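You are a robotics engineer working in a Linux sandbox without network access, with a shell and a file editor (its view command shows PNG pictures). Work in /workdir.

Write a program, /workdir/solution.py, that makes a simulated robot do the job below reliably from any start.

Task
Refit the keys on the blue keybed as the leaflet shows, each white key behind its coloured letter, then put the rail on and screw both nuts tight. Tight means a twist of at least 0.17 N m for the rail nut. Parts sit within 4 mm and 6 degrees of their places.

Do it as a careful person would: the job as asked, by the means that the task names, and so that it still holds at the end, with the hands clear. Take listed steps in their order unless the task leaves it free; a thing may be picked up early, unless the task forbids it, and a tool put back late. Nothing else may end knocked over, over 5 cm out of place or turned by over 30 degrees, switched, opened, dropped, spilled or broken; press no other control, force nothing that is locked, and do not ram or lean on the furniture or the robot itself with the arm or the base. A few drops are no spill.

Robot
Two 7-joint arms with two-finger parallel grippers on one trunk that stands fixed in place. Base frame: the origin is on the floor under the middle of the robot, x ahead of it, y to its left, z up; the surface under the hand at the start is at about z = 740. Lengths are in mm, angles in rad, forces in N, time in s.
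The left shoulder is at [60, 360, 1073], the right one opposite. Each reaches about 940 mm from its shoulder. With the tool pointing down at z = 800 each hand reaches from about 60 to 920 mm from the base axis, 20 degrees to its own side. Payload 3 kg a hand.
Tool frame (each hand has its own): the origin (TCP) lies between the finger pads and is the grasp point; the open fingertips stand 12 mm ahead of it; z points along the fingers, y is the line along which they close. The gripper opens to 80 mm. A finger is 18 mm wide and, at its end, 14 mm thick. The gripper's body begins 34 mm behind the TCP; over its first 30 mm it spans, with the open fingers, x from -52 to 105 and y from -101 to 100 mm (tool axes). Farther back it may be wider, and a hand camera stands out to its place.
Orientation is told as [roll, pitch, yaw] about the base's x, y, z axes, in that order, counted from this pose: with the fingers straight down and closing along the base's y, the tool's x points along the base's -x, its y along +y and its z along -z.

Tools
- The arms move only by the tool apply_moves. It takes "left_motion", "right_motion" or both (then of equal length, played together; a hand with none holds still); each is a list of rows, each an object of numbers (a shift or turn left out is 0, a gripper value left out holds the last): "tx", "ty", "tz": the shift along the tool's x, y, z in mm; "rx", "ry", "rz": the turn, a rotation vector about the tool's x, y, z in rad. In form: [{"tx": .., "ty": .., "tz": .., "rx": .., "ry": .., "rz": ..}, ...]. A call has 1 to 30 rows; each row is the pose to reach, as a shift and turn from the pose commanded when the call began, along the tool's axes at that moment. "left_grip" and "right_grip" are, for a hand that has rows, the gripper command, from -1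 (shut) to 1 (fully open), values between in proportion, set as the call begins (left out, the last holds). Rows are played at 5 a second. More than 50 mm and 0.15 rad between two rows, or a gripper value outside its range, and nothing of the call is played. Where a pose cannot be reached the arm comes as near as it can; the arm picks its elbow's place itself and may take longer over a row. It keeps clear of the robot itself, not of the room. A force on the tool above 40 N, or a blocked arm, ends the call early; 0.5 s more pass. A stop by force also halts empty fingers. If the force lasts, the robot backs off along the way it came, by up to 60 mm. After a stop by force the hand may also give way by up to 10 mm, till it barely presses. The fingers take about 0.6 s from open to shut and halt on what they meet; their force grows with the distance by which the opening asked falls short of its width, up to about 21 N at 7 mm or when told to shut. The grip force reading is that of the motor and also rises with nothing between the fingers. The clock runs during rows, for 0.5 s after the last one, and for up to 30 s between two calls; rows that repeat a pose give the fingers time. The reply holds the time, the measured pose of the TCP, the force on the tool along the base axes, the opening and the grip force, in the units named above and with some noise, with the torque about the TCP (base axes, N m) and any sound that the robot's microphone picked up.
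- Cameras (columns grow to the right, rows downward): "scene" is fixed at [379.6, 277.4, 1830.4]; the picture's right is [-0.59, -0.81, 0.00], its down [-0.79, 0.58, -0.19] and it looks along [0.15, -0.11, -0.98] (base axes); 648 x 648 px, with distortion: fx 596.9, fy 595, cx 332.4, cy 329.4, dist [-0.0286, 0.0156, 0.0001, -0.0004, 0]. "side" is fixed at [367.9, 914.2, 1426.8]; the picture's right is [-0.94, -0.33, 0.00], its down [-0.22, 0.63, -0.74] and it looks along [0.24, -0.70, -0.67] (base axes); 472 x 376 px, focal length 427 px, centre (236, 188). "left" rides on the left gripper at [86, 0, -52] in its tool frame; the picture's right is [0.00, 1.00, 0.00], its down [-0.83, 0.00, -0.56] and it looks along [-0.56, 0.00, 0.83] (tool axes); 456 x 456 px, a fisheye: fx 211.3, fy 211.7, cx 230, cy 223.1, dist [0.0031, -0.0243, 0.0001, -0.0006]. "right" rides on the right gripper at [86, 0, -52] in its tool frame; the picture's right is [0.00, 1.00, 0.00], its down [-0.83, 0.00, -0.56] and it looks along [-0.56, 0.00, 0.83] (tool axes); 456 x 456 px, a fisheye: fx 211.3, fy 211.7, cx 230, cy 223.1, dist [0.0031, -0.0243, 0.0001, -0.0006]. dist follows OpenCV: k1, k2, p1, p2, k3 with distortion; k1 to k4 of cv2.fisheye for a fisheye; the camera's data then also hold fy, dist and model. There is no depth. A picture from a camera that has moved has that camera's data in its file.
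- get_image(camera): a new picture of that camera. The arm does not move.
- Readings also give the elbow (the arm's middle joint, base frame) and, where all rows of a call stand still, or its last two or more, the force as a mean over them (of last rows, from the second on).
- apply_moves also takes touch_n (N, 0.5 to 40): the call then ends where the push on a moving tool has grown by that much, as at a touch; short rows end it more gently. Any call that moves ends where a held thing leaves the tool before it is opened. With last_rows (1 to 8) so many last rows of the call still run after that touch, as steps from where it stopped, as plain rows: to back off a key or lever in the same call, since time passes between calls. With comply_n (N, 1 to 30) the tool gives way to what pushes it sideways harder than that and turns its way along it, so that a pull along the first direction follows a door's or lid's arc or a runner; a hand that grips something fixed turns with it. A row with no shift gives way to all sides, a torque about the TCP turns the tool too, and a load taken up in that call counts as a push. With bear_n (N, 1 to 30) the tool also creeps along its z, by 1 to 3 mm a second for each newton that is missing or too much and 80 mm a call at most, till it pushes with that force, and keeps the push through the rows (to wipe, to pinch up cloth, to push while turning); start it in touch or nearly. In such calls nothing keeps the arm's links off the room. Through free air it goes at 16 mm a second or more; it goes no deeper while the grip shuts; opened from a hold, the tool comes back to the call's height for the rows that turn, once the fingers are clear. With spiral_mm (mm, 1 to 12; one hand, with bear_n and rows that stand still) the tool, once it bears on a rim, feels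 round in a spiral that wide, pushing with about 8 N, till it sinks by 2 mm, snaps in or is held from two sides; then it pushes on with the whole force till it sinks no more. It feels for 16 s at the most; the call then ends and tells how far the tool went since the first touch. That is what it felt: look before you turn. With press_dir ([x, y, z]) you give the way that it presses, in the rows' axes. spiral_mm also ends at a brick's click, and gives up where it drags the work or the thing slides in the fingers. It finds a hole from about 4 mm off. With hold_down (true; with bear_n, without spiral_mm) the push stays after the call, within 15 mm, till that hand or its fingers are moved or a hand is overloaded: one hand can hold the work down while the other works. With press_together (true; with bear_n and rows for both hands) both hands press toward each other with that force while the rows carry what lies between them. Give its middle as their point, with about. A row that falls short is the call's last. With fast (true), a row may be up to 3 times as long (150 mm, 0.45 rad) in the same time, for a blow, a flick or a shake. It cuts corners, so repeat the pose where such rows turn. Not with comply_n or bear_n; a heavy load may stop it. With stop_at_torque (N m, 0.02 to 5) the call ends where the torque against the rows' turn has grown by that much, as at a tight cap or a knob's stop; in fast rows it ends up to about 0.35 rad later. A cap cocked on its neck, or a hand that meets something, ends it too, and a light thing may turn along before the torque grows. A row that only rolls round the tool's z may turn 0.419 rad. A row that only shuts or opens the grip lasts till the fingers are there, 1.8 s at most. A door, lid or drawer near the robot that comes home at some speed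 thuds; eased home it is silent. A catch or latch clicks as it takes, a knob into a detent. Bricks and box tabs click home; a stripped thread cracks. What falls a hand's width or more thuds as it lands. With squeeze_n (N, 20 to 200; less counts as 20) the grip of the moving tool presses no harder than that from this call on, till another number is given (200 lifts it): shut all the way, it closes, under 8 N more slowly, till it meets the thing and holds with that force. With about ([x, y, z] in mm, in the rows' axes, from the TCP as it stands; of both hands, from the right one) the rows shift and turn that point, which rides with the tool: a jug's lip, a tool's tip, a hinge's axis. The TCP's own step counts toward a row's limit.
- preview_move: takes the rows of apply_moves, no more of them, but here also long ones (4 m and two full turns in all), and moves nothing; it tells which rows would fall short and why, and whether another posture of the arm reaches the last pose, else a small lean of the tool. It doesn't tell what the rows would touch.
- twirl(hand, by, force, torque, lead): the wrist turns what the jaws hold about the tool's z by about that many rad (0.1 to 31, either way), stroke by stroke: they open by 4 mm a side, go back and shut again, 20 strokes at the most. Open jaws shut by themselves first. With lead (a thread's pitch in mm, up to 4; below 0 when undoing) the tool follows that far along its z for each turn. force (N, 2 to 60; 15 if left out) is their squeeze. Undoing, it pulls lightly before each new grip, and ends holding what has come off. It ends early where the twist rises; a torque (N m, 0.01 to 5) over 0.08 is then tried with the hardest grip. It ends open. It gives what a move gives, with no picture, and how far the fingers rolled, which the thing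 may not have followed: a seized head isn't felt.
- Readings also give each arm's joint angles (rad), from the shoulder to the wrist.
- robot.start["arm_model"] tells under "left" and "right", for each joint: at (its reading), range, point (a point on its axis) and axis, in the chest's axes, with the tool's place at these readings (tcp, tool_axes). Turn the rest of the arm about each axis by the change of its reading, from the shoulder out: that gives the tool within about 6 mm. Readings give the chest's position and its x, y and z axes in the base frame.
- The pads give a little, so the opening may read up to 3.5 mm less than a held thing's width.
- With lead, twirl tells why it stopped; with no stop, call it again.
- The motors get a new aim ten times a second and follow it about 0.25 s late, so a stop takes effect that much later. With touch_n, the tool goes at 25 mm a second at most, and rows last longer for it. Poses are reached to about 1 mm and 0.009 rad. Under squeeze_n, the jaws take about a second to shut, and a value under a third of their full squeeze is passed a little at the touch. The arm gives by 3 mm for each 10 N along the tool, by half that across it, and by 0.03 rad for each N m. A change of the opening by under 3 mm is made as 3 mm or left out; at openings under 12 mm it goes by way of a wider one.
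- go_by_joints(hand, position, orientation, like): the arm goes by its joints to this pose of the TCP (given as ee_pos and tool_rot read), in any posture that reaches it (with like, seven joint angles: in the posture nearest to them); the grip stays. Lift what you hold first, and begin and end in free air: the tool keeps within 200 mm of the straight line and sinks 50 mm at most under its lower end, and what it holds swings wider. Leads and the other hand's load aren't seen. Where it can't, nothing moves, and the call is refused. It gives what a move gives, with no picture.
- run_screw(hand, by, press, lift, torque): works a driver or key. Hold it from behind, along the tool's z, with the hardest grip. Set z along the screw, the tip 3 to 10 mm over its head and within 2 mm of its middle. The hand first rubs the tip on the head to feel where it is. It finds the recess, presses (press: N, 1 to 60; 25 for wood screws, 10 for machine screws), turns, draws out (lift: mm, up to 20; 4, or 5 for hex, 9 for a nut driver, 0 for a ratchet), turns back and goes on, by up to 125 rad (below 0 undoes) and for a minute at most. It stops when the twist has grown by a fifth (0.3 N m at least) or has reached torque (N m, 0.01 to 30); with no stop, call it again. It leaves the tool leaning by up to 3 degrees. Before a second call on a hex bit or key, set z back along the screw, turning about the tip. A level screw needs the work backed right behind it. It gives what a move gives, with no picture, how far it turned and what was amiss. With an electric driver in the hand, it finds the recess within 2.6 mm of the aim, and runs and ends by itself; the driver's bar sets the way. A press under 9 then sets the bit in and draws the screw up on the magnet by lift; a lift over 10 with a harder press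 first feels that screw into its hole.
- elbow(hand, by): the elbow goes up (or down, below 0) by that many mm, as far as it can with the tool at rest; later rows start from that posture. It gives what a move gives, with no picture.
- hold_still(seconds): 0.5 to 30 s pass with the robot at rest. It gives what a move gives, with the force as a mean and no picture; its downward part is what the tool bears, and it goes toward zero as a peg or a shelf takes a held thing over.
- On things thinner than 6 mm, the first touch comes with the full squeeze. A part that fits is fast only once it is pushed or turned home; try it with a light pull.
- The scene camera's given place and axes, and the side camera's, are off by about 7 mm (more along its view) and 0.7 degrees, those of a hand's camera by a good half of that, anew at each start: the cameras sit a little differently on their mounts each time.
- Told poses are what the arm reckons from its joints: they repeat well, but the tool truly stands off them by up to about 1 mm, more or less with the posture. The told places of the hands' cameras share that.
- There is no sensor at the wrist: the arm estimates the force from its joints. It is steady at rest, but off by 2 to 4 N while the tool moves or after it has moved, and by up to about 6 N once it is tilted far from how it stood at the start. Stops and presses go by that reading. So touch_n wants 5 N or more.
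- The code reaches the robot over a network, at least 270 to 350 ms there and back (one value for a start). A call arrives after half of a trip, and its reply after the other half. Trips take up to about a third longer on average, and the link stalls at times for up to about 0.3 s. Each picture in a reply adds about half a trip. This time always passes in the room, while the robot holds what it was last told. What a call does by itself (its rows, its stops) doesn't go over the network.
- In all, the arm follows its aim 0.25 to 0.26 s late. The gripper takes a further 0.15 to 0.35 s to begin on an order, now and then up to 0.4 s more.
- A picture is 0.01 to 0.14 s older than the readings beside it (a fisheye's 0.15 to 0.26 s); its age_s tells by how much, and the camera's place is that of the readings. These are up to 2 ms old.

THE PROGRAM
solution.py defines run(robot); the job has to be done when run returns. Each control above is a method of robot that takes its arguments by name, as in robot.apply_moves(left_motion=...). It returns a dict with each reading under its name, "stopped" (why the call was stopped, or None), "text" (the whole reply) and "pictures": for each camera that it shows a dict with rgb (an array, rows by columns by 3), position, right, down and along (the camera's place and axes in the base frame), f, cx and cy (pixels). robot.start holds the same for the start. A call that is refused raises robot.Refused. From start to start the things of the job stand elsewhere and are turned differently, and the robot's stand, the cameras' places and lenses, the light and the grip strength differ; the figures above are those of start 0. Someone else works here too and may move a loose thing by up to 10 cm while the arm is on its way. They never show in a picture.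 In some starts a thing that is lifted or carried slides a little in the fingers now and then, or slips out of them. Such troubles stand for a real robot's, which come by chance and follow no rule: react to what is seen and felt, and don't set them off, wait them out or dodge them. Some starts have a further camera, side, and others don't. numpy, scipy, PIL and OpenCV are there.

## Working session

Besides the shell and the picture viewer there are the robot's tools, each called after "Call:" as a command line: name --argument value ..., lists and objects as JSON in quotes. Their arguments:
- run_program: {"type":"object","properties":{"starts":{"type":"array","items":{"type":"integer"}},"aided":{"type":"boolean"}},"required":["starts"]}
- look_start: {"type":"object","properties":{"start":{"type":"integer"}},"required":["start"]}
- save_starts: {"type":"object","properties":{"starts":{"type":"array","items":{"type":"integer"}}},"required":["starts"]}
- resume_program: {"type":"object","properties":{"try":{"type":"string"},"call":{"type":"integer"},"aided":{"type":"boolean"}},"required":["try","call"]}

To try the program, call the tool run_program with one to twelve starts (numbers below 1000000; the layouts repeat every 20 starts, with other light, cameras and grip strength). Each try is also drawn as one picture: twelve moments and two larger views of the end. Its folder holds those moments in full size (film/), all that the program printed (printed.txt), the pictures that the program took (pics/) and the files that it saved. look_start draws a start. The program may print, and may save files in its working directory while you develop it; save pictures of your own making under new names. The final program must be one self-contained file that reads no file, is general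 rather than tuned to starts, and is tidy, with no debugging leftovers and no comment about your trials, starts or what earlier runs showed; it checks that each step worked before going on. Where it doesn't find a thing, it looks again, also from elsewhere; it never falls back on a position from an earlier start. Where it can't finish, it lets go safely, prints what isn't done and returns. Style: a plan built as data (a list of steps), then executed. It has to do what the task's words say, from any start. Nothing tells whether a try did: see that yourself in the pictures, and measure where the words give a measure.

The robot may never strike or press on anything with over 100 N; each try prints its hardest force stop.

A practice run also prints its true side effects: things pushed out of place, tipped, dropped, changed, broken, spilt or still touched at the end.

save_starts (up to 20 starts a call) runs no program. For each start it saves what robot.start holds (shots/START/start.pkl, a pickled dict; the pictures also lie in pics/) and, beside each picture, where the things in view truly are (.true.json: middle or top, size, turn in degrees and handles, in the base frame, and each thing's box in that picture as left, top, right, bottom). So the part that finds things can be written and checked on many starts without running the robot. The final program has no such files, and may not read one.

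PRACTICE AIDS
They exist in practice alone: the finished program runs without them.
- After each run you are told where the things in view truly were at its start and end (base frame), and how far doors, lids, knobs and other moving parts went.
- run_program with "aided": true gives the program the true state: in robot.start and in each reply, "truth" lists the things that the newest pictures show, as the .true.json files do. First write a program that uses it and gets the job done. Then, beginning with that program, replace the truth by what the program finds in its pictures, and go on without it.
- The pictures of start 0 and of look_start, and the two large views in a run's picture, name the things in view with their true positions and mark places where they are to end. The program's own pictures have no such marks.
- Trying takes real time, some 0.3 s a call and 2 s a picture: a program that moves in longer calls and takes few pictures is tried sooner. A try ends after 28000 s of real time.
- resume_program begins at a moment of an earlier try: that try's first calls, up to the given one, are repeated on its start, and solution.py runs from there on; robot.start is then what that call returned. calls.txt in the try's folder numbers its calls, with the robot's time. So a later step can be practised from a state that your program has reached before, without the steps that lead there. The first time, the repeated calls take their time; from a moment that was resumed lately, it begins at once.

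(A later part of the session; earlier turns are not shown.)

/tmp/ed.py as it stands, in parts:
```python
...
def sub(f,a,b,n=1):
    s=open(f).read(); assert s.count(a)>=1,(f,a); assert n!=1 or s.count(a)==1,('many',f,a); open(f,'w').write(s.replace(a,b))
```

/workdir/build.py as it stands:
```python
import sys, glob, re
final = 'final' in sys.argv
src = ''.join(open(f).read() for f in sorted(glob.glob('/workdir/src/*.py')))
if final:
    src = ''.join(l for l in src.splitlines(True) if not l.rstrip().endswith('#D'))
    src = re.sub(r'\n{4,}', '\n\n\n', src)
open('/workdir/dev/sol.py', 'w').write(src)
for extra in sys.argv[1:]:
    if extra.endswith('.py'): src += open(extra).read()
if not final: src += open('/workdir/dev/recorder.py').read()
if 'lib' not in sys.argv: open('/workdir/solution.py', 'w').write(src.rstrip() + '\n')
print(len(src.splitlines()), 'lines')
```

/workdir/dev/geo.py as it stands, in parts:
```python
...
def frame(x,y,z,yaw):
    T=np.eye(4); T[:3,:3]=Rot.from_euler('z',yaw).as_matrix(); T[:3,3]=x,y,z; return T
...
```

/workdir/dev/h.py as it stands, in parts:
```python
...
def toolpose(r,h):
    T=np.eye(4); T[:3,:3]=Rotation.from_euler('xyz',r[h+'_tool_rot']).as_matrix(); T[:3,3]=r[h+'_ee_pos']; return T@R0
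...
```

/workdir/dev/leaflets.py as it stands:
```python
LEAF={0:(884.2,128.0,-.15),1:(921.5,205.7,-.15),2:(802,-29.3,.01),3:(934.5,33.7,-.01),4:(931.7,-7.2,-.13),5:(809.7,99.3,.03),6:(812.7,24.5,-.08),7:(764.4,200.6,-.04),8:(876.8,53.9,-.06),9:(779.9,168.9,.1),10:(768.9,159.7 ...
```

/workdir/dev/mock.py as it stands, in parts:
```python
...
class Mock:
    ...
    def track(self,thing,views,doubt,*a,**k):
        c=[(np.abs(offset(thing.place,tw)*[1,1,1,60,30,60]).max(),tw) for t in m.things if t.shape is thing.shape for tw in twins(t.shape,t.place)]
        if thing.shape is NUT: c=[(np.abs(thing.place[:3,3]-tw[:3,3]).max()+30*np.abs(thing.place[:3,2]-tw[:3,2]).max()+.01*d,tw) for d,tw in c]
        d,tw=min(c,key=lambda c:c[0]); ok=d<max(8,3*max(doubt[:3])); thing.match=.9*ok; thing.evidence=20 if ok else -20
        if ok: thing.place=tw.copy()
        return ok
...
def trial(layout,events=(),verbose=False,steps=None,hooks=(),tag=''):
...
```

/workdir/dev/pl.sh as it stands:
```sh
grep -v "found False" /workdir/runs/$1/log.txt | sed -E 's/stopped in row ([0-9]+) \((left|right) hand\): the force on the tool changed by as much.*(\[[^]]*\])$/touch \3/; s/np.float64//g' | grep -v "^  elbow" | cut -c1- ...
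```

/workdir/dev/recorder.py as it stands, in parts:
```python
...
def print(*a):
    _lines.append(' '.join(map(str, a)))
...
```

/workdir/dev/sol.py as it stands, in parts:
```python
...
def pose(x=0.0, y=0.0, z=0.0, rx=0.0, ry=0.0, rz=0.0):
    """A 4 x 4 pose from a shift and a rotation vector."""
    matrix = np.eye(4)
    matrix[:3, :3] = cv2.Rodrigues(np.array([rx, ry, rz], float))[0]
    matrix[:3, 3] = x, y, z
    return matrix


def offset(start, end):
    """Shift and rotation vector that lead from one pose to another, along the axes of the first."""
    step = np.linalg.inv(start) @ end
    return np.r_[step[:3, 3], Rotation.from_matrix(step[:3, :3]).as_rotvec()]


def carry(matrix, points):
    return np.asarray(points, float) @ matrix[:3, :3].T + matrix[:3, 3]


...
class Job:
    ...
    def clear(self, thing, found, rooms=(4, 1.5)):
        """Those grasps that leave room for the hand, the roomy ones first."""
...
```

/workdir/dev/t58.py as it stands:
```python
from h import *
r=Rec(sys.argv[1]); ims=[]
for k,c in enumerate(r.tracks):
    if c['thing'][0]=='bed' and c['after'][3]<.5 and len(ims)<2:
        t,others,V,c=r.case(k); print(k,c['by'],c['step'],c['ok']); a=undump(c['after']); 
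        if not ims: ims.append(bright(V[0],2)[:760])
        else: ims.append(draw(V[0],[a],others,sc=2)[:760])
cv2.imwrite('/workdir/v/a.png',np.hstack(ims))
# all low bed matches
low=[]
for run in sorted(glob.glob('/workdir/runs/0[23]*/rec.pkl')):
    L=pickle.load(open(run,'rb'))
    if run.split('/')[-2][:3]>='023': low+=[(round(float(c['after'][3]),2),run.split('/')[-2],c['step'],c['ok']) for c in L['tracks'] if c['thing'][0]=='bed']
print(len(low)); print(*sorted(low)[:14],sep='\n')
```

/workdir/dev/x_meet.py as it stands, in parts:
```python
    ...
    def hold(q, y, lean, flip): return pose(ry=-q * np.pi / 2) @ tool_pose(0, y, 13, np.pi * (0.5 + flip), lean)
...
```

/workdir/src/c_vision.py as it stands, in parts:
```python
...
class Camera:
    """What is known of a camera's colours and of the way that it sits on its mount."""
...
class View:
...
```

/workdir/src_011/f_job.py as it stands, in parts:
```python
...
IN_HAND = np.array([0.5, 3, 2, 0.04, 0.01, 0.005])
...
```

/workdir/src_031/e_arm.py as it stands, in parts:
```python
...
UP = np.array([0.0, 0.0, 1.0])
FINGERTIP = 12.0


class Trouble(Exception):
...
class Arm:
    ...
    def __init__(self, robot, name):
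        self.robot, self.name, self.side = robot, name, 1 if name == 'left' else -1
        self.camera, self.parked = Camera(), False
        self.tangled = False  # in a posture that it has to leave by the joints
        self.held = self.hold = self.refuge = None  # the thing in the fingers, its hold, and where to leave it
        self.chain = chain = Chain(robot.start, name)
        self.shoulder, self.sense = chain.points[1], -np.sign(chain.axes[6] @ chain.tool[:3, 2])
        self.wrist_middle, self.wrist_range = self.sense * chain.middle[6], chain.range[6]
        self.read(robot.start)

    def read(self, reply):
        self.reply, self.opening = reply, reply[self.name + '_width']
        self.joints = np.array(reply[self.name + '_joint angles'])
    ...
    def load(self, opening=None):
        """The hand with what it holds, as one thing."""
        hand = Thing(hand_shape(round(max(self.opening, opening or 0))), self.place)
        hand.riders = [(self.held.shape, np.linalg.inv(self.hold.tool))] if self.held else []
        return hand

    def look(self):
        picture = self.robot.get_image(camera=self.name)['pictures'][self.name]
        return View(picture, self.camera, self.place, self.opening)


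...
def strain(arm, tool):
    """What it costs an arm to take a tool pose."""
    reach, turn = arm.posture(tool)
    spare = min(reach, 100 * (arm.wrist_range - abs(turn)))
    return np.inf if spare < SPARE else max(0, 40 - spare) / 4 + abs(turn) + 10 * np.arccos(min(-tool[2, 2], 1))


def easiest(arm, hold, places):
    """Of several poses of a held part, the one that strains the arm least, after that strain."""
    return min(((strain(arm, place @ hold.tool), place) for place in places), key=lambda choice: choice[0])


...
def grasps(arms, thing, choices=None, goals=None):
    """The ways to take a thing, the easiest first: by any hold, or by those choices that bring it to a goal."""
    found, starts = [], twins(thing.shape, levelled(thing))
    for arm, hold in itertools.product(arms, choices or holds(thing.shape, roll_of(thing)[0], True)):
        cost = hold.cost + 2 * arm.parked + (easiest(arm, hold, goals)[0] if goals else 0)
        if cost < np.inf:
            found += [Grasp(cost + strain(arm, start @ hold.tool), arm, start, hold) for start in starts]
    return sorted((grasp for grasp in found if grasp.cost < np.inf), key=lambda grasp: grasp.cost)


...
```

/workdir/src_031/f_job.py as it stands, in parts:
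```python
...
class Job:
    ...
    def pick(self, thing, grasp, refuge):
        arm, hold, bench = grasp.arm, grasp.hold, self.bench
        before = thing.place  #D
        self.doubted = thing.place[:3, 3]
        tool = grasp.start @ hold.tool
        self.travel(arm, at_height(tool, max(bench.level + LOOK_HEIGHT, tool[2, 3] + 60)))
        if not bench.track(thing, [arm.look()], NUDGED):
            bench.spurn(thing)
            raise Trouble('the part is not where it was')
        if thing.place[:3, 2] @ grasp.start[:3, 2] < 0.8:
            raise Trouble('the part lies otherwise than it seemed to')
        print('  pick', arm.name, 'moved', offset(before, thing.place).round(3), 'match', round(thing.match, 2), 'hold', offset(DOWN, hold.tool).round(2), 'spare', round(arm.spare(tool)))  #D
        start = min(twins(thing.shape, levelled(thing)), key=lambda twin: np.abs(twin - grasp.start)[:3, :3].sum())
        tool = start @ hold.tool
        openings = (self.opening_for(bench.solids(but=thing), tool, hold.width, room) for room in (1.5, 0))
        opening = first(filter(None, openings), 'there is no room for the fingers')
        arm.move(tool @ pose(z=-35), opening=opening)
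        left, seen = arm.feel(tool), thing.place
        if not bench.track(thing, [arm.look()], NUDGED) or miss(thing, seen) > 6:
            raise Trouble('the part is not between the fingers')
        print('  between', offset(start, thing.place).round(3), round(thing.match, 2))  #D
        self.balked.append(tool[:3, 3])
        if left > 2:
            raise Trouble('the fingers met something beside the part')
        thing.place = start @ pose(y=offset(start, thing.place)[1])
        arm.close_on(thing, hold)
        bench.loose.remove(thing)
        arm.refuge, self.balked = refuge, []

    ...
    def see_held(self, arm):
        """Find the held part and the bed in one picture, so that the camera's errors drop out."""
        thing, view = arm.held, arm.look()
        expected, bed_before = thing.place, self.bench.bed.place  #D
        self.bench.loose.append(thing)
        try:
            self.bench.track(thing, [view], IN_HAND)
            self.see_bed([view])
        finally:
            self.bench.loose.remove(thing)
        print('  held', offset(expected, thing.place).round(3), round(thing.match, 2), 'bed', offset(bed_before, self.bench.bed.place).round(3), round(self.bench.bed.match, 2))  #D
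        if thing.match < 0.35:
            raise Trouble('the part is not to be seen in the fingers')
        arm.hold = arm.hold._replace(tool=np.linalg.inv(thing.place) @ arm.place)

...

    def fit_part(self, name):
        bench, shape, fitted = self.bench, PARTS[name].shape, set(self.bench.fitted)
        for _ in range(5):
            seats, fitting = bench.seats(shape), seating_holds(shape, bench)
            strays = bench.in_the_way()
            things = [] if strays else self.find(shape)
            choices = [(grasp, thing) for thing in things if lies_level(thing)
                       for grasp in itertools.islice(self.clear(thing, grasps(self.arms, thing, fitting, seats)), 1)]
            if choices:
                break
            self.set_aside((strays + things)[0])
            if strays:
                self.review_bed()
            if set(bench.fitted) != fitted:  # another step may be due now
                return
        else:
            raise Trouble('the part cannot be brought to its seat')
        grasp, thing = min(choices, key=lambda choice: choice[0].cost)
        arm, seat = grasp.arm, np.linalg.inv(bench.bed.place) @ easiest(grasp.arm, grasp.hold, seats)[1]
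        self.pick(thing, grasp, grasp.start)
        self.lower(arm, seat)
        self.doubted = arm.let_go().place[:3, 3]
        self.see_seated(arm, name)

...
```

View /workdir/v/a.png

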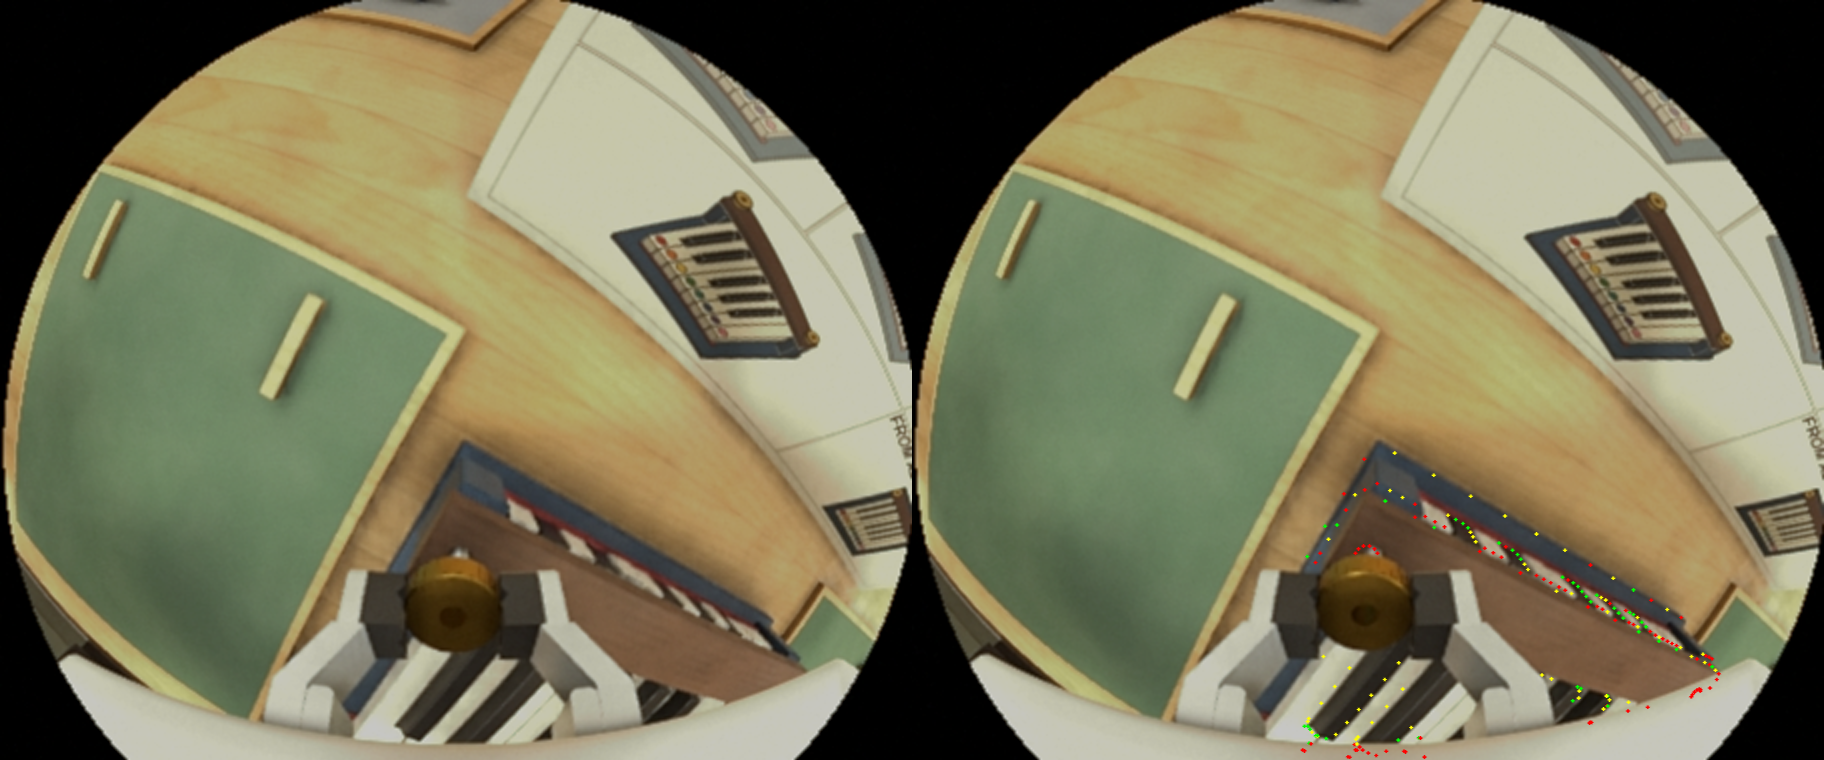

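```bash
cd /workdir; python3 - <<'E'
exec(open('/tmp/ed.py').read())
e,f='src/e_arm.py','src/f_job.py'
sub(e,'''        self.read(robot.start)

''','''        self.read(robot.start)
        self.mount = np.linalg.inv(self.place) @ View(robot.start['pictures'][name], self.camera).told

''')
sub(e,'''    def look(self):
''','''    def eye(self, tool):
        """The hand camera's pose at a tool pose."""
        return tool @ self.mount @ pose(*self.camera.error)

    def crowding(self, shape, hold):
        """By how much a part in a hold comes too near to the hand camera to be measured well."""
        return max(0, NEAREST - carry(np.linalg.inv(self.eye(hold.tool)), shape.corners)[:, 2].min())

    def look(self):
''')
sub(e,'''FINGERTIP = 12.0
''','''FINGERTIP = 12.0
NEAREST, BLIND = 18.0, 5.0  # a part should keep so far from a hand camera; if nearer by so much, it cannot be measured
''')
sub(e,'''        cost = hold.cost + 2 * arm.parked + (easiest(arm, hold, goals)[0] if goals else 0)
''','''        cost = hold.cost + 2 * arm.parked
        if goals:
            cost += easiest(arm, hold, goals)[0] + 1.5 * arm.crowding(thing.shape, hold)
''')
sub(f,'''        thing.place = start @ pose(y=offset(start, thing.place)[1])
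''','''        thing.place = start @ pose(y=offset(start, thing.place)[1] * (arm.crowding(thing.shape, hold) < BLIND))
''')
sub(f,'''            self.bench.track(thing, [view], IN_HAND)
''','''            if arm.crowding(thing.shape, arm.hold) < BLIND:
                self.bench.track(thing, [view], IN_HAND)
''')
sub(f,'''        arm, seat = grasp.arm, np.linalg.inv(bench.bed.place) @ easiest(grasp.arm, grasp.hold, seats)[1]
        self.pick(thing, grasp, grasp.start)
''','''        arm, seat = grasp.arm, self.best_seat(grasp.arm, grasp.hold, seats)
        self.pick(thing, grasp, grasp.start)
''')
sub(f,'''    def fit_part(self, name):
''','''    def best_seat(self, arm, hold, seats):
        """Of a part's like poses, one that is easy for the arm and has its camera over the bed, in the bed's frame."""
        bed = self.bench.bed

        def cost(seat):
            tool = seat @ hold.tool
            return strain(arm, tool) + np.linalg.norm((arm.eye(tool)[:3, 3] - bed.middle)[:2]) / 50

        return np.linalg.inv(bed.place) @ min(seats, key=cost)

    def fit_part(self, name):
''')
E
grep -n "def get_image" -A8 dev/mock.py; grep -n "s.start" dev/mock.py; python3 - <<'E'
import pickle,sys
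sys.path.insert(0,'/workdir/dev')
from h import *
for s in (0,5,13,17):
    st=pickle.load(open(f'/workdir/shots/{s}/start.pkl','rb'))
    for n in('left','right'): print(s,n,(np.linalg.inv(toolpose(st,n))@View(st['pictures'][n],Camera()).told)[:3,2:].T.round(2).tolist())
E
```

```text
32:    def get_image(s,camera): s.clock+=.5; s.pics+=1; return s.reply()
33-    def hold_still(s,seconds): s.clock+=seconds; return s.reply()
34-    def elbow(s,**k): return s.reply()
35-    def say(s,m):
36-        m=f'{s.job.step}: {m}'
37-        if m not in s.warn: s.warn.append(m)
38-    def grip(s,h,w):
39-        T=s.tool[h]
40-        if s.held[h] and w>s.open[h]+1:
12:        s.start=pickle.load(open(f'/workdir/shots/{layout}/start.pkl','rb')); s.start.setdefault('stopped',None)
21:        s.tool={h:toolpose(s.start,h) for h in ('left','right')}; s.open={h:80. for h in s.tool}; s.held={h:None for h in s.tool}
23:        s.pic=dict(s.start['pictures']['left']); s.pic['rgb']=np.zeros((8,8,3),np.uint8)
0 left [[-0.56, -0.0, 0.83], [85.75, 0.3, -52.11]]
0 right [[-0.56, 0.0, 0.83], [85.9, -0.37, -51.0]]
5 left [[-0.56, -0.0, 0.83], [87.1, -0.34, -52.1]]
5 right [[-0.56, -0.0, 0.83], [87.0, 0.4, -51.8]]
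13 left [[-0.56, -0.0, 0.83], [87.5, -0.48, -51.68]]
13 right [[-0.56, -0.0, 0.83], [86.8, 0.7, -51.4]]
17 left [[-0.56, -0.0, 0.83], [87.5, 0.4, -52.2]]
17 right [[-0.56, 0.0, 0.83], [86.4, 0.9, -50.97]]
```

```bash
cd /workdir; python3 build.py lib; cd dev; (timeout 560 python3 mock.py "range(0,10)" 2>&1 | cut -c1-200 > /tmp/ma.txt &) ; timeout 560 python3 mock.py "range(10,20)" 2>&1 | cut -c1-200 >/tmp/mb.txt; sleep 15; cat /tmp/ma.txt /tmp/mb.txt | cut -c1-120; sed -n 141,165p mock.py
```

```text
2018 lines
0  OK seated 16 clock 916 calls 342 pics 90 carries 17 spare 14 cpu 20 [] []
1  OK seated 16 clock 954 calls 373 pics 98 carries 20 spare 13 cpu 16 [] []
2  OK seated 16 clock 893 calls 328 pics 87 carries 16 spare 24 cpu 15 [] []
3  OK seated 16 clock 948 calls 352 pics 92 carries 18 spare 13 cpu 17 [] []
4  OK seated 16 clock 981 calls 367 pics 94 carries 19 spare 13 cpu 18 [] []
5  OK seated 16 clock 901 calls 340 pics 90 carries 17 spare 28 cpu 15 [] []
6  OK seated 16 clock 862 calls 322 pics 87 carries 16 spare 38 cpu 14 [] []
7  OK seated 16 clock 896 calls 321 pics 87 carries 16 spare 26 cpu 15 [] []
8  OK seated 16 clock 886 calls 326 pics 87 carries 16 spare 14 cpu 17 [] []
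9  OK seated 16 clock 837 calls 317 pics 87 carries 16 spare 39 cpu 17 [] []
10  OK seated 16 clock 854 calls 320 pics 87 carries 16 spare 20 cpu 18 [] []
11  OK seated 16 clock 823 calls 314 pics 87 carries 16 spare 22 cpu 13 [] []
12  OK seated 16 clock 851 calls 322 pics 87 carries 16 spare 43 cpu 13 [] []
13  OK seated 16 clock 1021 calls 376 pics 95 carries 19 spare 18 cpu 18 [] []
14  OK seated 16 clock 912 calls 341 pics 90 carries 17 spare 16 cpu 15 [] []
15  OK seated 16 clock 934 calls 351 pics 92 carries 18 spare 23 cpu 16 [] []
16  OK seated 16 clock 845 calls 319 pics 87 carries 16 spare 46 cpu 14 [] []
17  OK seated 16 clock 910 calls 340 pics 90 carries 17 spare 17 cpu 15 [] []
18  OK seated 16 clock 852 calls 320 pics 87 carries 16 spare 14 cpu 14 [] []
19  OK seated 16 clock 857 calls 322 pics 87 carries 16 spare 21 cpu 18 [] []
    job=Job(m); m.arms={a.name:a for a in job.arms}; m.job=job; plan=PLAN if steps is None else [PLAN[i] for i in steps]
    try:
        job.execute(plan); ok=all(job.is_done(s) for s in plan); job.clear_hands()
    except Exception: lines.append('CRASH: '+traceback.format_exc()[-600:]); ok=False
    print(layout,tag,'OK' if ok else 'FAILED','seated',len({getattr(t,'seat',0) for t in m.things}-{0}),'clock',round(m.clock),'calls',m.calls,'pics',m.pics,'carries',m.carries,'spare',round(m.worst),'cpu',round(time.time()-t0),m.warn[:6],[l[:700] for l in lines if l[0]!=' ' and ': ' in l][:4],flush=True)
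    if verbose: print('\n'.join(l[:170] for l in lines))
    return m
if __name__=='__main__':
    for l in eval(sys.argv[1]): trial(l,verbose=len(sys.argv)>2)
```

```bash
cd /workdir/dev; cat > m6.py <<'E'
from mock import *
_c=Camera.__init__
def ci(self): _c(self); self.error=np.array([7,-2.3,9.1,-.007,.005,-.002])
Camera.__init__=ci
_p=Job.pick; out=[]
def pk(self,thing,grasp,refuge):
    if thing.shape.kind in('black','rail'): out.append((thing.shape.kind[0],round(grasp.hold.tool[1,3]),round(float(np.arccos(-grasp.hold.tool[2,2])),2),round(grasp.arm.crowding(thing.shape,grasp.hold))))
    return _p(self,thing,grasp,refuge)
Job.pick=pk
for l in eval(sys.argv[1]): out.clear(); trial(l); print(out)
E
(python3 m6.py "[1,3,4]" > /tmp/a.txt 2>&1 & python3 m6.py "[13,15,0]" > /tmp/b.txt 2>&1; wait); cat /tmp/a.txt /tmp/b.txt | cut -c1-220
```

```text
1  OK seated 16 clock 954 calls 373 pics 98 carries 20 spare 13 cpu 23 [] []
[('b', 15, 0.0, 0), ('b', 37, 0.0, 0), ('b', 15, 0.0, 0), ('b', -11, 0.33, 0), ('b', 37, 0.0, 0), ('b', 34, 0.0, 0), ('b', 37, 0.0, 0), ('r', -6, 0.0, 0)]
3  OK seated 16 clock 948 calls 352 pics 92 carries 18 spare 13 cpu 24 [] []
[('b', 15, 0.0, 0), ('b', 37, 0.0, 0), ('b', -18, 0.12, 0), ('b', 37, 0.24, 10), ('b', 37, 0.24, 10), ('r', -29, 0.0, 0)]
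4  OK seated 16 clock 981 calls 367 pics 94 carries 19 spare 13 cpu 24 [] []
[('b', 15, 0.0, 0), ('b', 37, 0.12, 3), ('b', -18, 0.0, 0), ('b', 37, 0.12, 2), ('b', 37, 0.0, 0), ('r', -63, 0.12, 0)]
13  OK seated 16 clock 1021 calls 376 pics 95 carries 19 spare 18 cpu 26 [] []
[('b', 15, 0.0, 0), ('b', 37, 0.0, 0), ('b', -18, 0.24, 0), ('b', 37, 0.4, 0), ('b', 34, 0.2, 3), ('b', 37, 0.0, 0), ('r', -6, 0.0, 0)]
15  OK seated 16 clock 934 calls 351 pics 92 carries 18 spare 22 cpu 22 [] []
[('b', 15, 0.0, 0), ('b', 37, 0.0, 0), ('b', -7, 0.0, 0), ('b', 37, 0.24, 9), ('b', 37, 0.12, 2), ('r', -6, 0.0, 0)]
0  OK seated 16 clock 916 calls 342 pics 90 carries 17 spare 14 cpu 20 [] []
[('b', 15, 0.0, 0), ('b', 37, 0.0, 0), ('b', 26, 0.0, 0), ('b', 37, 0.4, 0), ('b', 37, 0.4, 0), ('r', -6, 0.0, 0)]
```

```bash
cd /workdir; python3 build.py; rm -rf src_032; cp -r src src_032
```

```text
2018 lines
```

Call:
run_program --starts '[304,306,308,309,310,311,312,313]'

```text
start 304: the program ran to its end; ended at 1231 s after 487 calls; force stops 0; side effects: none; picture: runs/032_start304/film.png
truly, at the start (base frame, mm): blue keybed middle [748.0, -14.0, 781.0], turned -92.0 degrees; red dot key middle [670.0, -277.0, 759.0], turned -90.0 degrees; black key middle [671.0, 379.0, 764.0], turned -87.0 degrees; orange dot key middle [647.0, 331.0, 759.0], turned -87.0 degrees; black key middle [696.0, -230.0, 764.0], turned -90.0 degrees; yellow dot key middle [653.0, 190.0, 759.0], turned -87.0 degrees; green dot key middle [670.0, -417.0, 759.0], turned -90.0 degrees; black key middle [677.0, 238.0, 764.0], turned -87.0 degrees; teal dot key middle [643.0, 425.0, 759.0], turned -87.0 degrees; black key middle [696.0, -371.0, 764.0], turned -90.0 degrees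; blue dot key middle [670.0, -183.0, 759.0], turned -90.0 degrees; black key middle [830.0, -244.0, 764.0], turned 0.0 degrees; purple dot key middle [670.0, -324.0, 759.0], turned -90.0 degrees; pink dot key middle [649.0, 284.0, 759.0], turned -87.0 degrees; key rail middle [808.0, 314.0, 763.0], turned -87.0 degrees; rail nut middle [830.0, -360.0, 756.0], turned -90.0 degrees
truly, at the end (base frame, mm): blue keybed middle [722.0, -20.0, 781.0], turned -88.0 degrees; red dot key middle [726.0, 63.0, 777.0], turned -88.0 degrees; black key middle [754.0, 54.0, 782.0], turned -89.0 degrees; orange dot key middle [728.0, 39.0, 777.0], turned -88.0 degrees; black key middle [756.0, -42.0, 782.0], turned -89.0 degrees; yellow dot key middle [729.0, 16.0, 777.0], turned -88.0 degrees; green dot key middle [729.0, -7.0, 777.0], turned -88.0 degrees; black key middle [754.0, 26.0, 782.0], turned -88.0 degrees; teal dot key middle [729.0, -31.0, 777.0], turned -88.0 degrees; black key middle [755.0, -15.0, 782.0], turned -88.0 degrees; blue dot key middle [730.0, -54.0, 777.0], turned -89.0 degrees; black key middle [757.0, -69.0, 782.0], turned -89.0 degrees; purple dot key middle [731.0, -78.0, 777.0], turned -88.0 degrees; pink dot key middle [732.0, -101.0, 777.0], turned -88.0 degrees; key rail middle [805.0, -17.0, 805.0], turned -88.0 degrees; rail nut middle [801.0, 91.0, 818.0], turned -45.0 degrees
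fit the white key B: the part is not between the fingers
real 1176 cpu 71

start 306: the program ran to its end; ended at 1026 s after 388 calls; force stops 0; side effects: none; picture: runs/032_start306/film.png
truly, at the start (base frame, mm): blue keybed middle [626.0, 61.0, 781.0], turned -90.0 degrees; red dot key middle [570.0, -227.0, 759.0], turned -90.0 degrees; black key middle [596.0, 421.0, 764.0], turned -90.0 degrees; orange dot key middle [570.0, 374.0, 759.0], turned -90.0 degrees; black key middle [596.0, -180.0, 764.0], turned -90.0 degrees; yellow dot key middle [570.0, 233.0, 759.0], turned -90.0 degrees; green dot key middle [570.0, -367.0, 759.0], turned -90.0 degrees; black key middle [596.0, 280.0, 764.0], turned -90.0 degrees; teal dot key middle [570.0, 468.0, 759.0], turned -90.0 degrees; black key middle [596.0, -321.0, 764.0], turned -90.0 degrees; blue dot key middle [570.0, -133.0, 759.0], turned -90.0 degrees; black key middle [730.0, -194.0, 764.0], turned 0.0 degrees; purple dot key middle [570.0, -274.0, 759.0], turned -90.0 degrees; pink dot key middle [570.0, 327.0, 759.0], turned -90.0 degrees; key rail middle [730.0, 350.0, 763.0], turned -90.0 degrees; rail nut middle [730.0, -310.0, 756.0], turned -90.0 degrees
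truly, at the end (base frame, mm): blue keybed middle [625.0, 61.0, 781.0], turned -89.0 degrees; red dot key middle [631.0, 143.0, 777.0], turned -89.0 degrees; black key middle [658.0, 134.0, 782.0], turned -89.0 degrees; orange dot key middle [632.0, 120.0, 777.0], turned -89.0 degrees; black key middle [659.0, 11.0, 782.0], turned -89.0 degrees; yellow dot key middle [632.0, 96.0, 777.0], turned -89.0 degrees; green dot key middle [633.0, 73.0, 777.0], turned -89.0 degrees; black key middle [658.0, 106.0, 782.0], turned -90.0 degrees; teal dot key middle [633.0, 49.0, 777.0], turned -89.0 degrees; black key middle [659.0, 38.0, 782.0], turned -89.0 degrees; blue dot key middle [633.0, 26.0, 777.0], turned -89.0 degrees; black key middle [659.0, 65.0, 782.0], turned -90.0 degrees; purple dot key middle [634.0, 3.0, 777.0], turned -89.0 degrees; pink dot key middle [634.0, -21.0, 777.0], turned -89.0 degrees; key rail middle [708.0, 62.0, 805.0], turned -89.0 degrees; rail nut middle [709.0, -46.0, 818.0], turned 148.0 degrees
put the left nut on: the keybed is not where it was
real 1026 cpu 64

start 308: the program ran to its end; ended at 1090 s after 412 calls; force stops 0; side effects: none; picture: runs/032_start308/film.png
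truly, at the start (base frame, mm): blue keybed middle [659.0, 51.0, 781.0], turned -99.0 degrees; red dot key middle [619.0, -227.0, 759.0], turned -94.0 degrees; black key middle [646.0, 421.0, 764.0], turned -90.0 degrees; orange dot key middle [620.0, 374.0, 759.0], turned -90.0 degrees; black key middle [648.0, -182.0, 764.0], turned -94.0 degrees; yellow dot key middle [620.0, 233.0, 759.0], turned -90.0 degrees; green dot key middle [610.0, -368.0, 759.0], turned -94.0 degrees; black key middle [646.0, 280.0, 764.0], turned -90.0 degrees; teal dot key middle [620.0, 468.0, 759.0], turned -90.0 degrees; black key middle [639.0, -323.0, 764.0], turned -94.0 degrees; blue dot key middle [625.0, -134.0, 759.0], turned -94.0 degrees; black key middle [780.0, -205.0, 764.0], turned -4.0 degrees; purple dot key middle [616.0, -274.0, 759.0], turned -94.0 degrees; pink dot key middle [620.0, 327.0, 759.0], turned -90.0 degrees; key rail middle [780.0, 350.0, 763.0], turned -90.0 degrees; rail nut middle [773.0, -320.0, 756.0], turned -94.0 degrees
truly, at the end (base frame, mm): blue keybed middle [659.0, 51.0, 781.0], turned -99.0 degrees; red dot key middle [679.0, 131.0, 777.0], turned -99.0 degrees; black key middle [704.0, 117.0, 782.0], turned -99.0 degrees; orange dot key middle [675.0, 108.0, 777.0], turned -99.0 degrees; black key middle [683.0, -4.0, 782.0], turned -99.0 degrees; yellow dot key middle [672.0, 85.0, 777.0], turned -99.0 degrees; green dot key middle [667.0, 62.0, 777.0], turned -99.0 degrees; black key middle [698.0, 89.0, 782.0], turned -99.0 degrees; teal dot key middle [664.0, 38.0, 777.0], turned -99.0 degrees; black key middle [687.0, 22.0, 782.0], turned -99.0 degrees; blue dot key middle [660.0, 15.0, 777.0], turned -99.0 degrees; black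 key middle [693.0, 49.0, 782.0], turned -99.0 degrees; purple dot key middle [656.0, -8.0, 777.0], turned -99.0 degrees; pink dot key middle [652.0, -31.0, 777.0], turned -99.0 degrees; key rail middle [739.0, 37.0, 805.0], turned -99.0 degrees; rail nut middle [723.0, -69.0, 818.0], turned 140.0 degrees

real 1098 cpu 65

start 309: the program ran to its end; ended at 1166 s after 459 calls; force stops 0; side effects: none; picture: runs/032_start309/film.png
truly, at the start (base frame, mm): blue keybed middle [584.0, 203.0, 781.0], turned -95.0 degrees; red dot key middle [508.0, -77.0, 759.0], turned -89.0 degrees; black key middle [546.0, 570.0, 764.0], turned -90.0 degrees; orange dot key middle [520.0, 523.0, 759.0], turned -90.0 degrees; black key middle [534.0, -30.0, 764.0], turned -89.0 degrees; yellow dot key middle [520.0, 382.0, 759.0], turned -90.0 degrees; green dot key middle [493.0, -221.0, 759.0], turned 82.0 degrees; black key middle [546.0, 429.0, 764.0], turned -90.0 degrees; teal dot key middle [520.0, 617.0, 759.0], turned -90.0 degrees; black key middle [536.0, -171.0, 764.0], turned -89.0 degrees; blue dot key middle [507.0, 17.0, 759.0], turned -89.0 degrees; black key middle [668.0, -42.0, 764.0], turned 1.0 degrees; purple dot key middle [509.0, -124.0, 759.0], turned -89.0 degrees; pink dot key middle [520.0, 476.0, 759.0], turned -90.0 degrees; key rail middle [680.0, 500.0, 763.0], turned -90.0 degrees; rail nut middle [670.0, -158.0, 756.0], turned -89.0 degrees
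truly, at the end (base frame, mm): blue keybed middle [583.0, 202.0, 781.0], turned -95.0 degrees; red dot key middle [598.0, 283.0, 777.0], turned -95.0 degrees; black key middle [623.0, 272.0, 782.0], turned -95.0 degrees; orange dot key middle [596.0, 260.0, 777.0], turned -95.0 degrees; black key middle [617.0, 203.0, 782.0], turned -95.0 degrees; yellow dot key middle [594.0, 237.0, 777.0], turned -95.0 degrees; green dot key middle [593.0, 213.0, 777.0], turned -95.0 degrees; black key middle [621.0, 243.0, 782.0], turned -95.0 degrees; teal dot key middle [590.0, 190.0, 777.0], turned -95.0 degrees; black key middle [614.0, 176.0, 782.0], turned -95.0 degrees; blue dot key middle [588.0, 167.0, 777.0], turned -95.0 degrees; black key middle [613.0, 149.0, 782.0], turned -95.0 degrees; purple dot key middle [586.0, 143.0, 777.0], turned -95.0 degrees; pink dot key middle [584.0, 120.0, 777.0], turned -95.0 degrees; key rail middle [665.0, 194.0, 805.0], turned -95.0 degrees; rail nut middle [675.0, 302.0, 818.0], turned -20.0 degrees
fit the white key C: the part is not between the fingers
fit the white key F: the part slipped out of the fingers
put the left nut on: the part slipped out of the fingers
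real 1135 cpu 83

start 310: the program ran to its end; ended at 1138 s after 456 calls; force stops 0; side effects: none; picture: runs/032_start310/film.png
truly, at the start (base frame, mm): blue keybed middle [604.0, 151.0, 781.0], turned -81.0 degrees; red dot key middle [520.0, -127.0, 759.0], turned -90.0 degrees; black key middle [546.0, 520.0, 764.0], turned -90.0 degrees; orange dot key middle [520.0, 473.0, 759.0], turned -90.0 degrees; black key middle [546.0, -80.0, 764.0], turned -90.0 degrees; yellow dot key middle [520.0, 332.0, 759.0], turned -90.0 degrees; green dot key middle [520.0, -268.0, 759.0], turned -90.0 degrees; black key middle [546.0, 379.0, 764.0], turned -90.0 degrees; teal dot key middle [520.0, 567.0, 759.0], turned -90.0 degrees; black key middle [536.0, -216.0, 764.0], turned 81.0 degrees; blue dot key middle [520.0, -33.0, 759.0], turned -90.0 degrees; black key middle [680.0, -94.0, 764.0], turned 0.0 degrees; purple dot key middle [520.0, -174.0, 759.0], turned -90.0 degrees; pink dot key middle [520.0, 426.0, 759.0], turned -90.0 degrees; key rail middle [680.0, 450.0, 763.0], turned -90.0 degrees; rail nut middle [680.0, -210.0, 756.0], turned -90.0 degrees
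truly, at the end (base frame, mm): blue keybed middle [604.0, 151.0, 781.0], turned -80.0 degrees; red dot key middle [597.0, 233.0, 777.0], turned -80.0 degrees; black key middle [625.0, 228.0, 782.0], turned -80.0 degrees; orange dot key middle [601.0, 210.0, 777.0], turned -80.0 degrees; black key middle [637.0, 160.0, 782.0], turned -81.0 degrees; yellow dot key middle [605.0, 187.0, 777.0], turned -80.0 degrees; green dot key middle [609.0, 164.0, 777.0], turned -80.0 degrees; black key middle [629.0, 200.0, 782.0], turned -80.0 degrees; teal dot key middle [613.0, 140.0, 777.0], turned -80.0 degrees; black key middle [641.0, 133.0, 782.0], turned -81.0 degrees; blue dot key middle [617.0, 117.0, 777.0], turned -80.0 degrees; black key middle [645.0, 107.0, 782.0], turned -80.0 degrees; purple dot key middle [620.0, 94.0, 777.0], turned -81.0 degrees; pink dot key middle [625.0, 71.0, 777.0], turned -81.0 degrees; key rail middle [685.0, 165.0, 805.0], turned -80.0 degrees; rail nut middle [667.0, 271.0, 818.0], turned 130.0 degrees
fit the white key C: the part is not between the fingers
fit the black key A sharp: the part slipped out of the fingers
put the right nut on: the part slipped out of the fingers
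real 1130 cpu 73

start 311: the program ran to its end; ended at 946 s after 378 calls; force stops 0; side effects: none; picture: runs/032_start311/film.png
truly, at the start (base frame, mm): blue keybed middle [604.0, 214.0, 781.0], turned -88.0 degrees; red dot key middle [520.0, -77.0, 759.0], turned -90.0 degrees; black key middle [576.0, 570.0, 764.0], turned -96.0 degrees; orange dot key middle [523.0, 530.0, 759.0], turned -92.0 degrees; black key middle [546.0, -30.0, 764.0], turned -90.0 degrees; yellow dot key middle [517.0, 389.0, 759.0], turned -92.0 degrees; green dot key middle [520.0, -218.0, 759.0], turned -90.0 degrees; black key middle [545.0, 435.0, 764.0], turned -92.0 degrees; teal dot key middle [526.0, 624.0, 759.0], turned -92.0 degrees; black key middle [546.0, -171.0, 764.0], turned -90.0 degrees; blue dot key middle [520.0, 17.0, 759.0], turned -90.0 degrees; black key middle [680.0, -44.0, 764.0], turned 0.0 degrees; purple dot key middle [520.0, -124.0, 759.0], turned -90.0 degrees; pink dot key middle [521.0, 483.0, 759.0], turned -92.0 degrees; key rail middle [682.0, 501.0, 763.0], turned -92.0 degrees; rail nut middle [680.0, -160.0, 756.0], turned -90.0 degrees
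truly, at the end (base frame, mm): blue keybed middle [604.0, 214.0, 781.0], turned -88.0 degrees; red dot key middle [609.0, 296.0, 777.0], turned -89.0 degrees; black key middle [635.0, 287.0, 782.0], turned -88.0 degrees; orange dot key middle [610.0, 273.0, 777.0], turned -88.0 degrees; black key middle [638.0, 218.0, 782.0], turned -88.0 degrees; yellow dot key middle [611.0, 249.0, 777.0], turned -89.0 degrees; green dot key middle [611.0, 226.0, 777.0], turned -89.0 degrees; black key middle [637.0, 259.0, 782.0], turned -88.0 degrees; teal dot key middle [611.0, 202.0, 777.0], turned -88.0 degrees; black key middle [638.0, 191.0, 782.0], turned -88.0 degrees; blue dot key middle [612.0, 178.0, 777.0], turned -88.0 degrees; black key middle [638.0, 164.0, 782.0], turned -88.0 degrees; purple dot key middle [614.0, 155.0, 777.0], turned -89.0 degrees; pink dot key middle [614.0, 131.0, 777.0], turned -88.0 degrees; key rail middle [686.0, 215.0, 805.0], turned -88.0 degrees; rail nut middle [683.0, 324.0, 818.0], turned -11.0 degrees
fit the white key D: the part is not between the fingers
real 1009 cpu 65

start 312: the program ran to its end; ended at 1068 s after 398 calls; force stops 0; side effects: none; picture: runs/032_start312/film.png
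truly, at the start (base frame, mm): blue keybed middle [560.0, -17.0, 781.0], turned -91.0 degrees; red dot key middle [520.0, -277.0, 759.0], turned -90.0 degrees; black key middle [527.0, 369.0, 764.0], turned -91.0 degrees; orange dot key middle [499.0, 323.0, 759.0], turned -91.0 degrees; black key middle [546.0, -230.0, 764.0], turned -90.0 degrees; yellow dot key middle [496.0, 182.0, 759.0], turned -91.0 degrees; green dot key middle [520.0, -417.0, 759.0], turned -90.0 degrees; black key middle [523.0, 228.0, 764.0], turned -91.0 degrees; teal dot key middle [502.0, 417.0, 759.0], turned -91.0 degrees; black key middle [533.0, -375.0, 764.0], turned 92.0 degrees; blue dot key middle [520.0, -183.0, 759.0], turned -90.0 degrees; black key middle [680.0, -244.0, 764.0], turned 0.0 degrees; purple dot key middle [520.0, -324.0, 759.0], turned -90.0 degrees; pink dot key middle [498.0, 276.0, 759.0], turned -91.0 degrees; key rail middle [659.0, 296.0, 763.0], turned -91.0 degrees; rail nut middle [680.0, -360.0, 756.0], turned -90.0 degrees
truly, at the end (base frame, mm): blue keybed middle [561.0, -17.0, 781.0], turned -91.0 degrees; red dot key middle [571.0, 65.0, 777.0], turned -91.0 degrees; black key middle [596.0, 54.0, 782.0], turned -91.0 degrees; orange dot key middle [569.0, 42.0, 777.0], turned -91.0 degrees; black key middle [593.0, -69.0, 782.0], turned -91.0 degrees; yellow dot key middle [570.0, 18.0, 777.0], turned -91.0 degrees; green dot key middle [569.0, -5.0, 777.0], turned -91.0 degrees; black key middle [595.0, 26.0, 782.0], turned -91.0 degrees; teal dot key middle [568.0, -29.0, 777.0], turned -91.0 degrees; black key middle [593.0, -41.0, 782.0], turned -91.0 degrees; blue dot key middle [567.0, -52.0, 777.0], turned -92.0 degrees; black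 key middle [594.0, -15.0, 782.0], turned -91.0 degrees; purple dot key middle [566.0, -76.0, 777.0], turned -91.0 degrees; pink dot key middle [566.0, -100.0, 777.0], turned -91.0 degrees; key rail middle [643.0, -19.0, 805.0], turned -91.0 degrees; rail nut middle [641.0, -127.0, 818.0], turned -158.0 degrees

real 1087 cpu 64

start 313: the program ran to its end; ended at 1333 s after 487 calls; force stops 0; side effects: none; picture: runs/032_start313/film.png
truly, at the start (base frame, mm): blue keybed middle [738.0, 111.0, 781.0], turned -93.0 degrees; red dot key middle [672.0, -179.0, 759.0], turned -92.0 degrees; black key middle [696.0, 470.0, 764.0], turned -90.0 degrees; orange dot key middle [670.0, 423.0, 759.0], turned -90.0 degrees; black key middle [701.0, -134.0, 764.0], turned -92.0 degrees; yellow dot key middle [670.0, 282.0, 759.0], turned -90.0 degrees; green dot key middle [666.0, -320.0, 759.0], turned -92.0 degrees; black key middle [696.0, 329.0, 764.0], turned -90.0 degrees; teal dot key middle [704.0, 532.0, 759.0], turned -87.0 degrees; black key middle [694.0, -274.0, 764.0], turned -92.0 degrees; blue dot key middle [677.0, -85.0, 759.0], turned -92.0 degrees; black key middle [834.0, -154.0, 764.0], turned -2.0 degrees; purple dot key middle [670.0, -226.0, 759.0], turned -92.0 degrees; pink dot key middle [670.0, 376.0, 759.0], turned -90.0 degrees; key rail middle [830.0, 400.0, 763.0], turned -90.0 degrees; rail nut middle [829.0, -270.0, 756.0], turned -92.0 degrees
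truly, at the end (base frame, mm): blue keybed middle [710.0, 110.0, 781.0], turned -104.0 degrees; red dot key middle [737.0, 188.0, 777.0], turned -104.0 degrees; black key middle [760.0, 172.0, 782.0], turned -104.0 degrees; orange dot key middle [733.0, 164.0, 777.0], turned -104.0 degrees; black key middle [743.0, 105.0, 782.0], turned -104.0 degrees; yellow dot key middle [726.0, 142.0, 777.0], turned -104.0 degrees; green dot key middle [720.0, 120.0, 777.0], turned -104.0 degrees; black key middle [753.0, 145.0, 782.0], turned -104.0 degrees; teal dot key middle [714.0, 97.0, 777.0], turned -104.0 degrees; black key middle [737.0, 79.0, 782.0], turned -104.0 degrees; blue dot key middle [709.0, 74.0, 777.0], turned -104.0 degrees; black key middle [731.0, 53.0, 782.0], turned -104.0 degrees; purple dot key middle [703.0, 51.0, 777.0], turned -104.0 degrees; pink dot key middle [696.0, 28.0, 777.0], turned -104.0 degrees; key rail middle [790.0, 89.0, 805.0], turned -104.0 degrees; rail nut middle [817.0, 194.0, 818.0], turned -59.0 degrees
fit the white key F: the part slipped out of the fingers
fit the white key high C: the part slipped out of the fingers
real 1226 cpu 72
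```

```bash
cd /workdir; bash dev/pl.sh 032_start306 "put the left nut on" 150 | grep -vE "^  (between|grip)" | head -16; cd dev; python3 t58.py 032_start306 | head -9; cd ..; for d in runs/03[12]_*; do echo -n "$d "; grep "^  twirl" $d/log.txt | awk '{printf "%s:%s ", $3, substr($4,1,1)}'; echo; done
```

```text
put the left nut on 0 497
  pick right moved [ 0.085 -0.44   0.168 -0.     0.001 -0.   ] match 0.88 hold [  0.     0.   -17.28   0.31   0.31  -1.55] spare 76
put the left nut on: the keybed is not where it was
put the left nut on 1 521
  STOP right [ 735.8 -370.4  766.9] touch [0.2, 0.6, -0.3]
  STOP right [ 735.5 -370.6  766.9] touch [0.3, 0.3, -0.6]
  look again [626.4    62.441 740.035]
  pick right moved [-0.691 -0.271  0.014 -0.    -0.    -0.   ] match 0.86 hold [  0.     0.   -17.28   0.31   0.31  -1.55] spare 76
  held [-0.932 -1.914 -0.931 -0.017 -0.004 -0.   ] 0.84 bed [ 1.67   0.279 -0.193 -0.     0.    -0.002] 0.52
  STOP right [706.1 169.2 835.3] touch [-0.5, -1.1, 0.6]
  down: rise -1.5 left [ 0.7  0.5 -1.9] z 835.3 F [0.0, -2.8, 4.3]
  seated True ((0.88), 9, (0.2)) bed 0.72
put the right nut on 0 591
  pick right moved [-0.705 -0.412  0.324  0.     0.    -0.   ] match 0.96 hold [  0.     0.   -15.5    0.     0.    -1.57] spare 125
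  held [-1.554  0.316  0.196  0.019 -0.004 -0.   ] 0.85 bed [ 0.08  -0.034 -0.213 -0.     0.     0.004] 0.72
  STOP right [709.9 -46.8 831.9] touch [-0.6, -0.2, 1.6]
75 see_bed put the left nut on False
2186
(0.47, '031_start306', 'put the left nut on', np.False_)
(0.48, '031_start306', 'put the left nut on', np.False_)
(0.48, '032_start306', 'put the left nut on', np.False_)
(0.49, '031_start306', 'put the left nut on', np.True_)
(0.51, '030_start271', 'put the left nut on', np.True_)
(0.52, '032_start306', 'put the left nut on', np.True_)
(0.54, '030_start271', 'put the left nut on', np.True_)
runs/031_start300 0.23:F 0.23:T 0.3:F 0.23:F 0.23:T 0.3:F 
runs/031_start301 0.23:F 0.23:F 0.23:F 0.3:F 0.19:T 0.23:F 0.23:F 0.23:F 0.3:F 0.19:T 
runs/031_start302 0.23:F 0.23:F 0.23:T 0.3:F 0.23:F 0.23:F 0.23:T 0.3:F 
runs/031_start303 0.23:F 0.23:T 0.3:F 0.23:F 0.23:F 0.23:T 0.3:F 
runs/031_start304 0.23:F 0.23:F 0.23:F 0.3:F 0.19:T 0.23:F 0.23:F 0.23:T 0.3:F 
runs/031_start305 0.23:F 0.23:T 0.3:F 0.23:F 0.23:F 0.23:T 0.3:T 
runs/031_start306 0.23:F 0.23:T 0.3:F 0.23:F 0.23:F 0.23:F 0.3:F 0.19:T 
runs/031_start307 0.23:F 0.23:F 0.23:T 0.3:T 0.23:F 0.23:T 0.3:F 
runs/032_start304 0.23:F 0.23:T 0.3:F 0.23:F 0.23:F 0.23:T 0.3:F 
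runs/032_start306 0.23:F 0.23:T 0.3:F 0.23:F 0.23:T 0.3:F 
runs/032_start308 0.23:F 0.23:T 0.3:F 0.23:F 0.23:F 0.23:T 0.3:F 
runs/032_start309 0.23:F 0.23:T 0.3:F 0.23:F 0.23:F 0.23:T 0.3:F 
runs/032_start310 0.23:F 0.23:T 0.3:F 0.23:F 0.23:T 0.3:F 
runs/032_start311 0.23:F 0.23:T 0.3:F 0.23:F 0.23:T 0.3:F 
runs/032_start312 0.23:F 0.23:F 0.23:T 0.3:F 0.23:F 0.23:F 0.23:T 0.3:F 
runs/032_start313 0.23:F 0.23:F 0.23:F 0.3:F 0.19:T 0.23:F 0.23:F 0.23:T 0.3:F 
```

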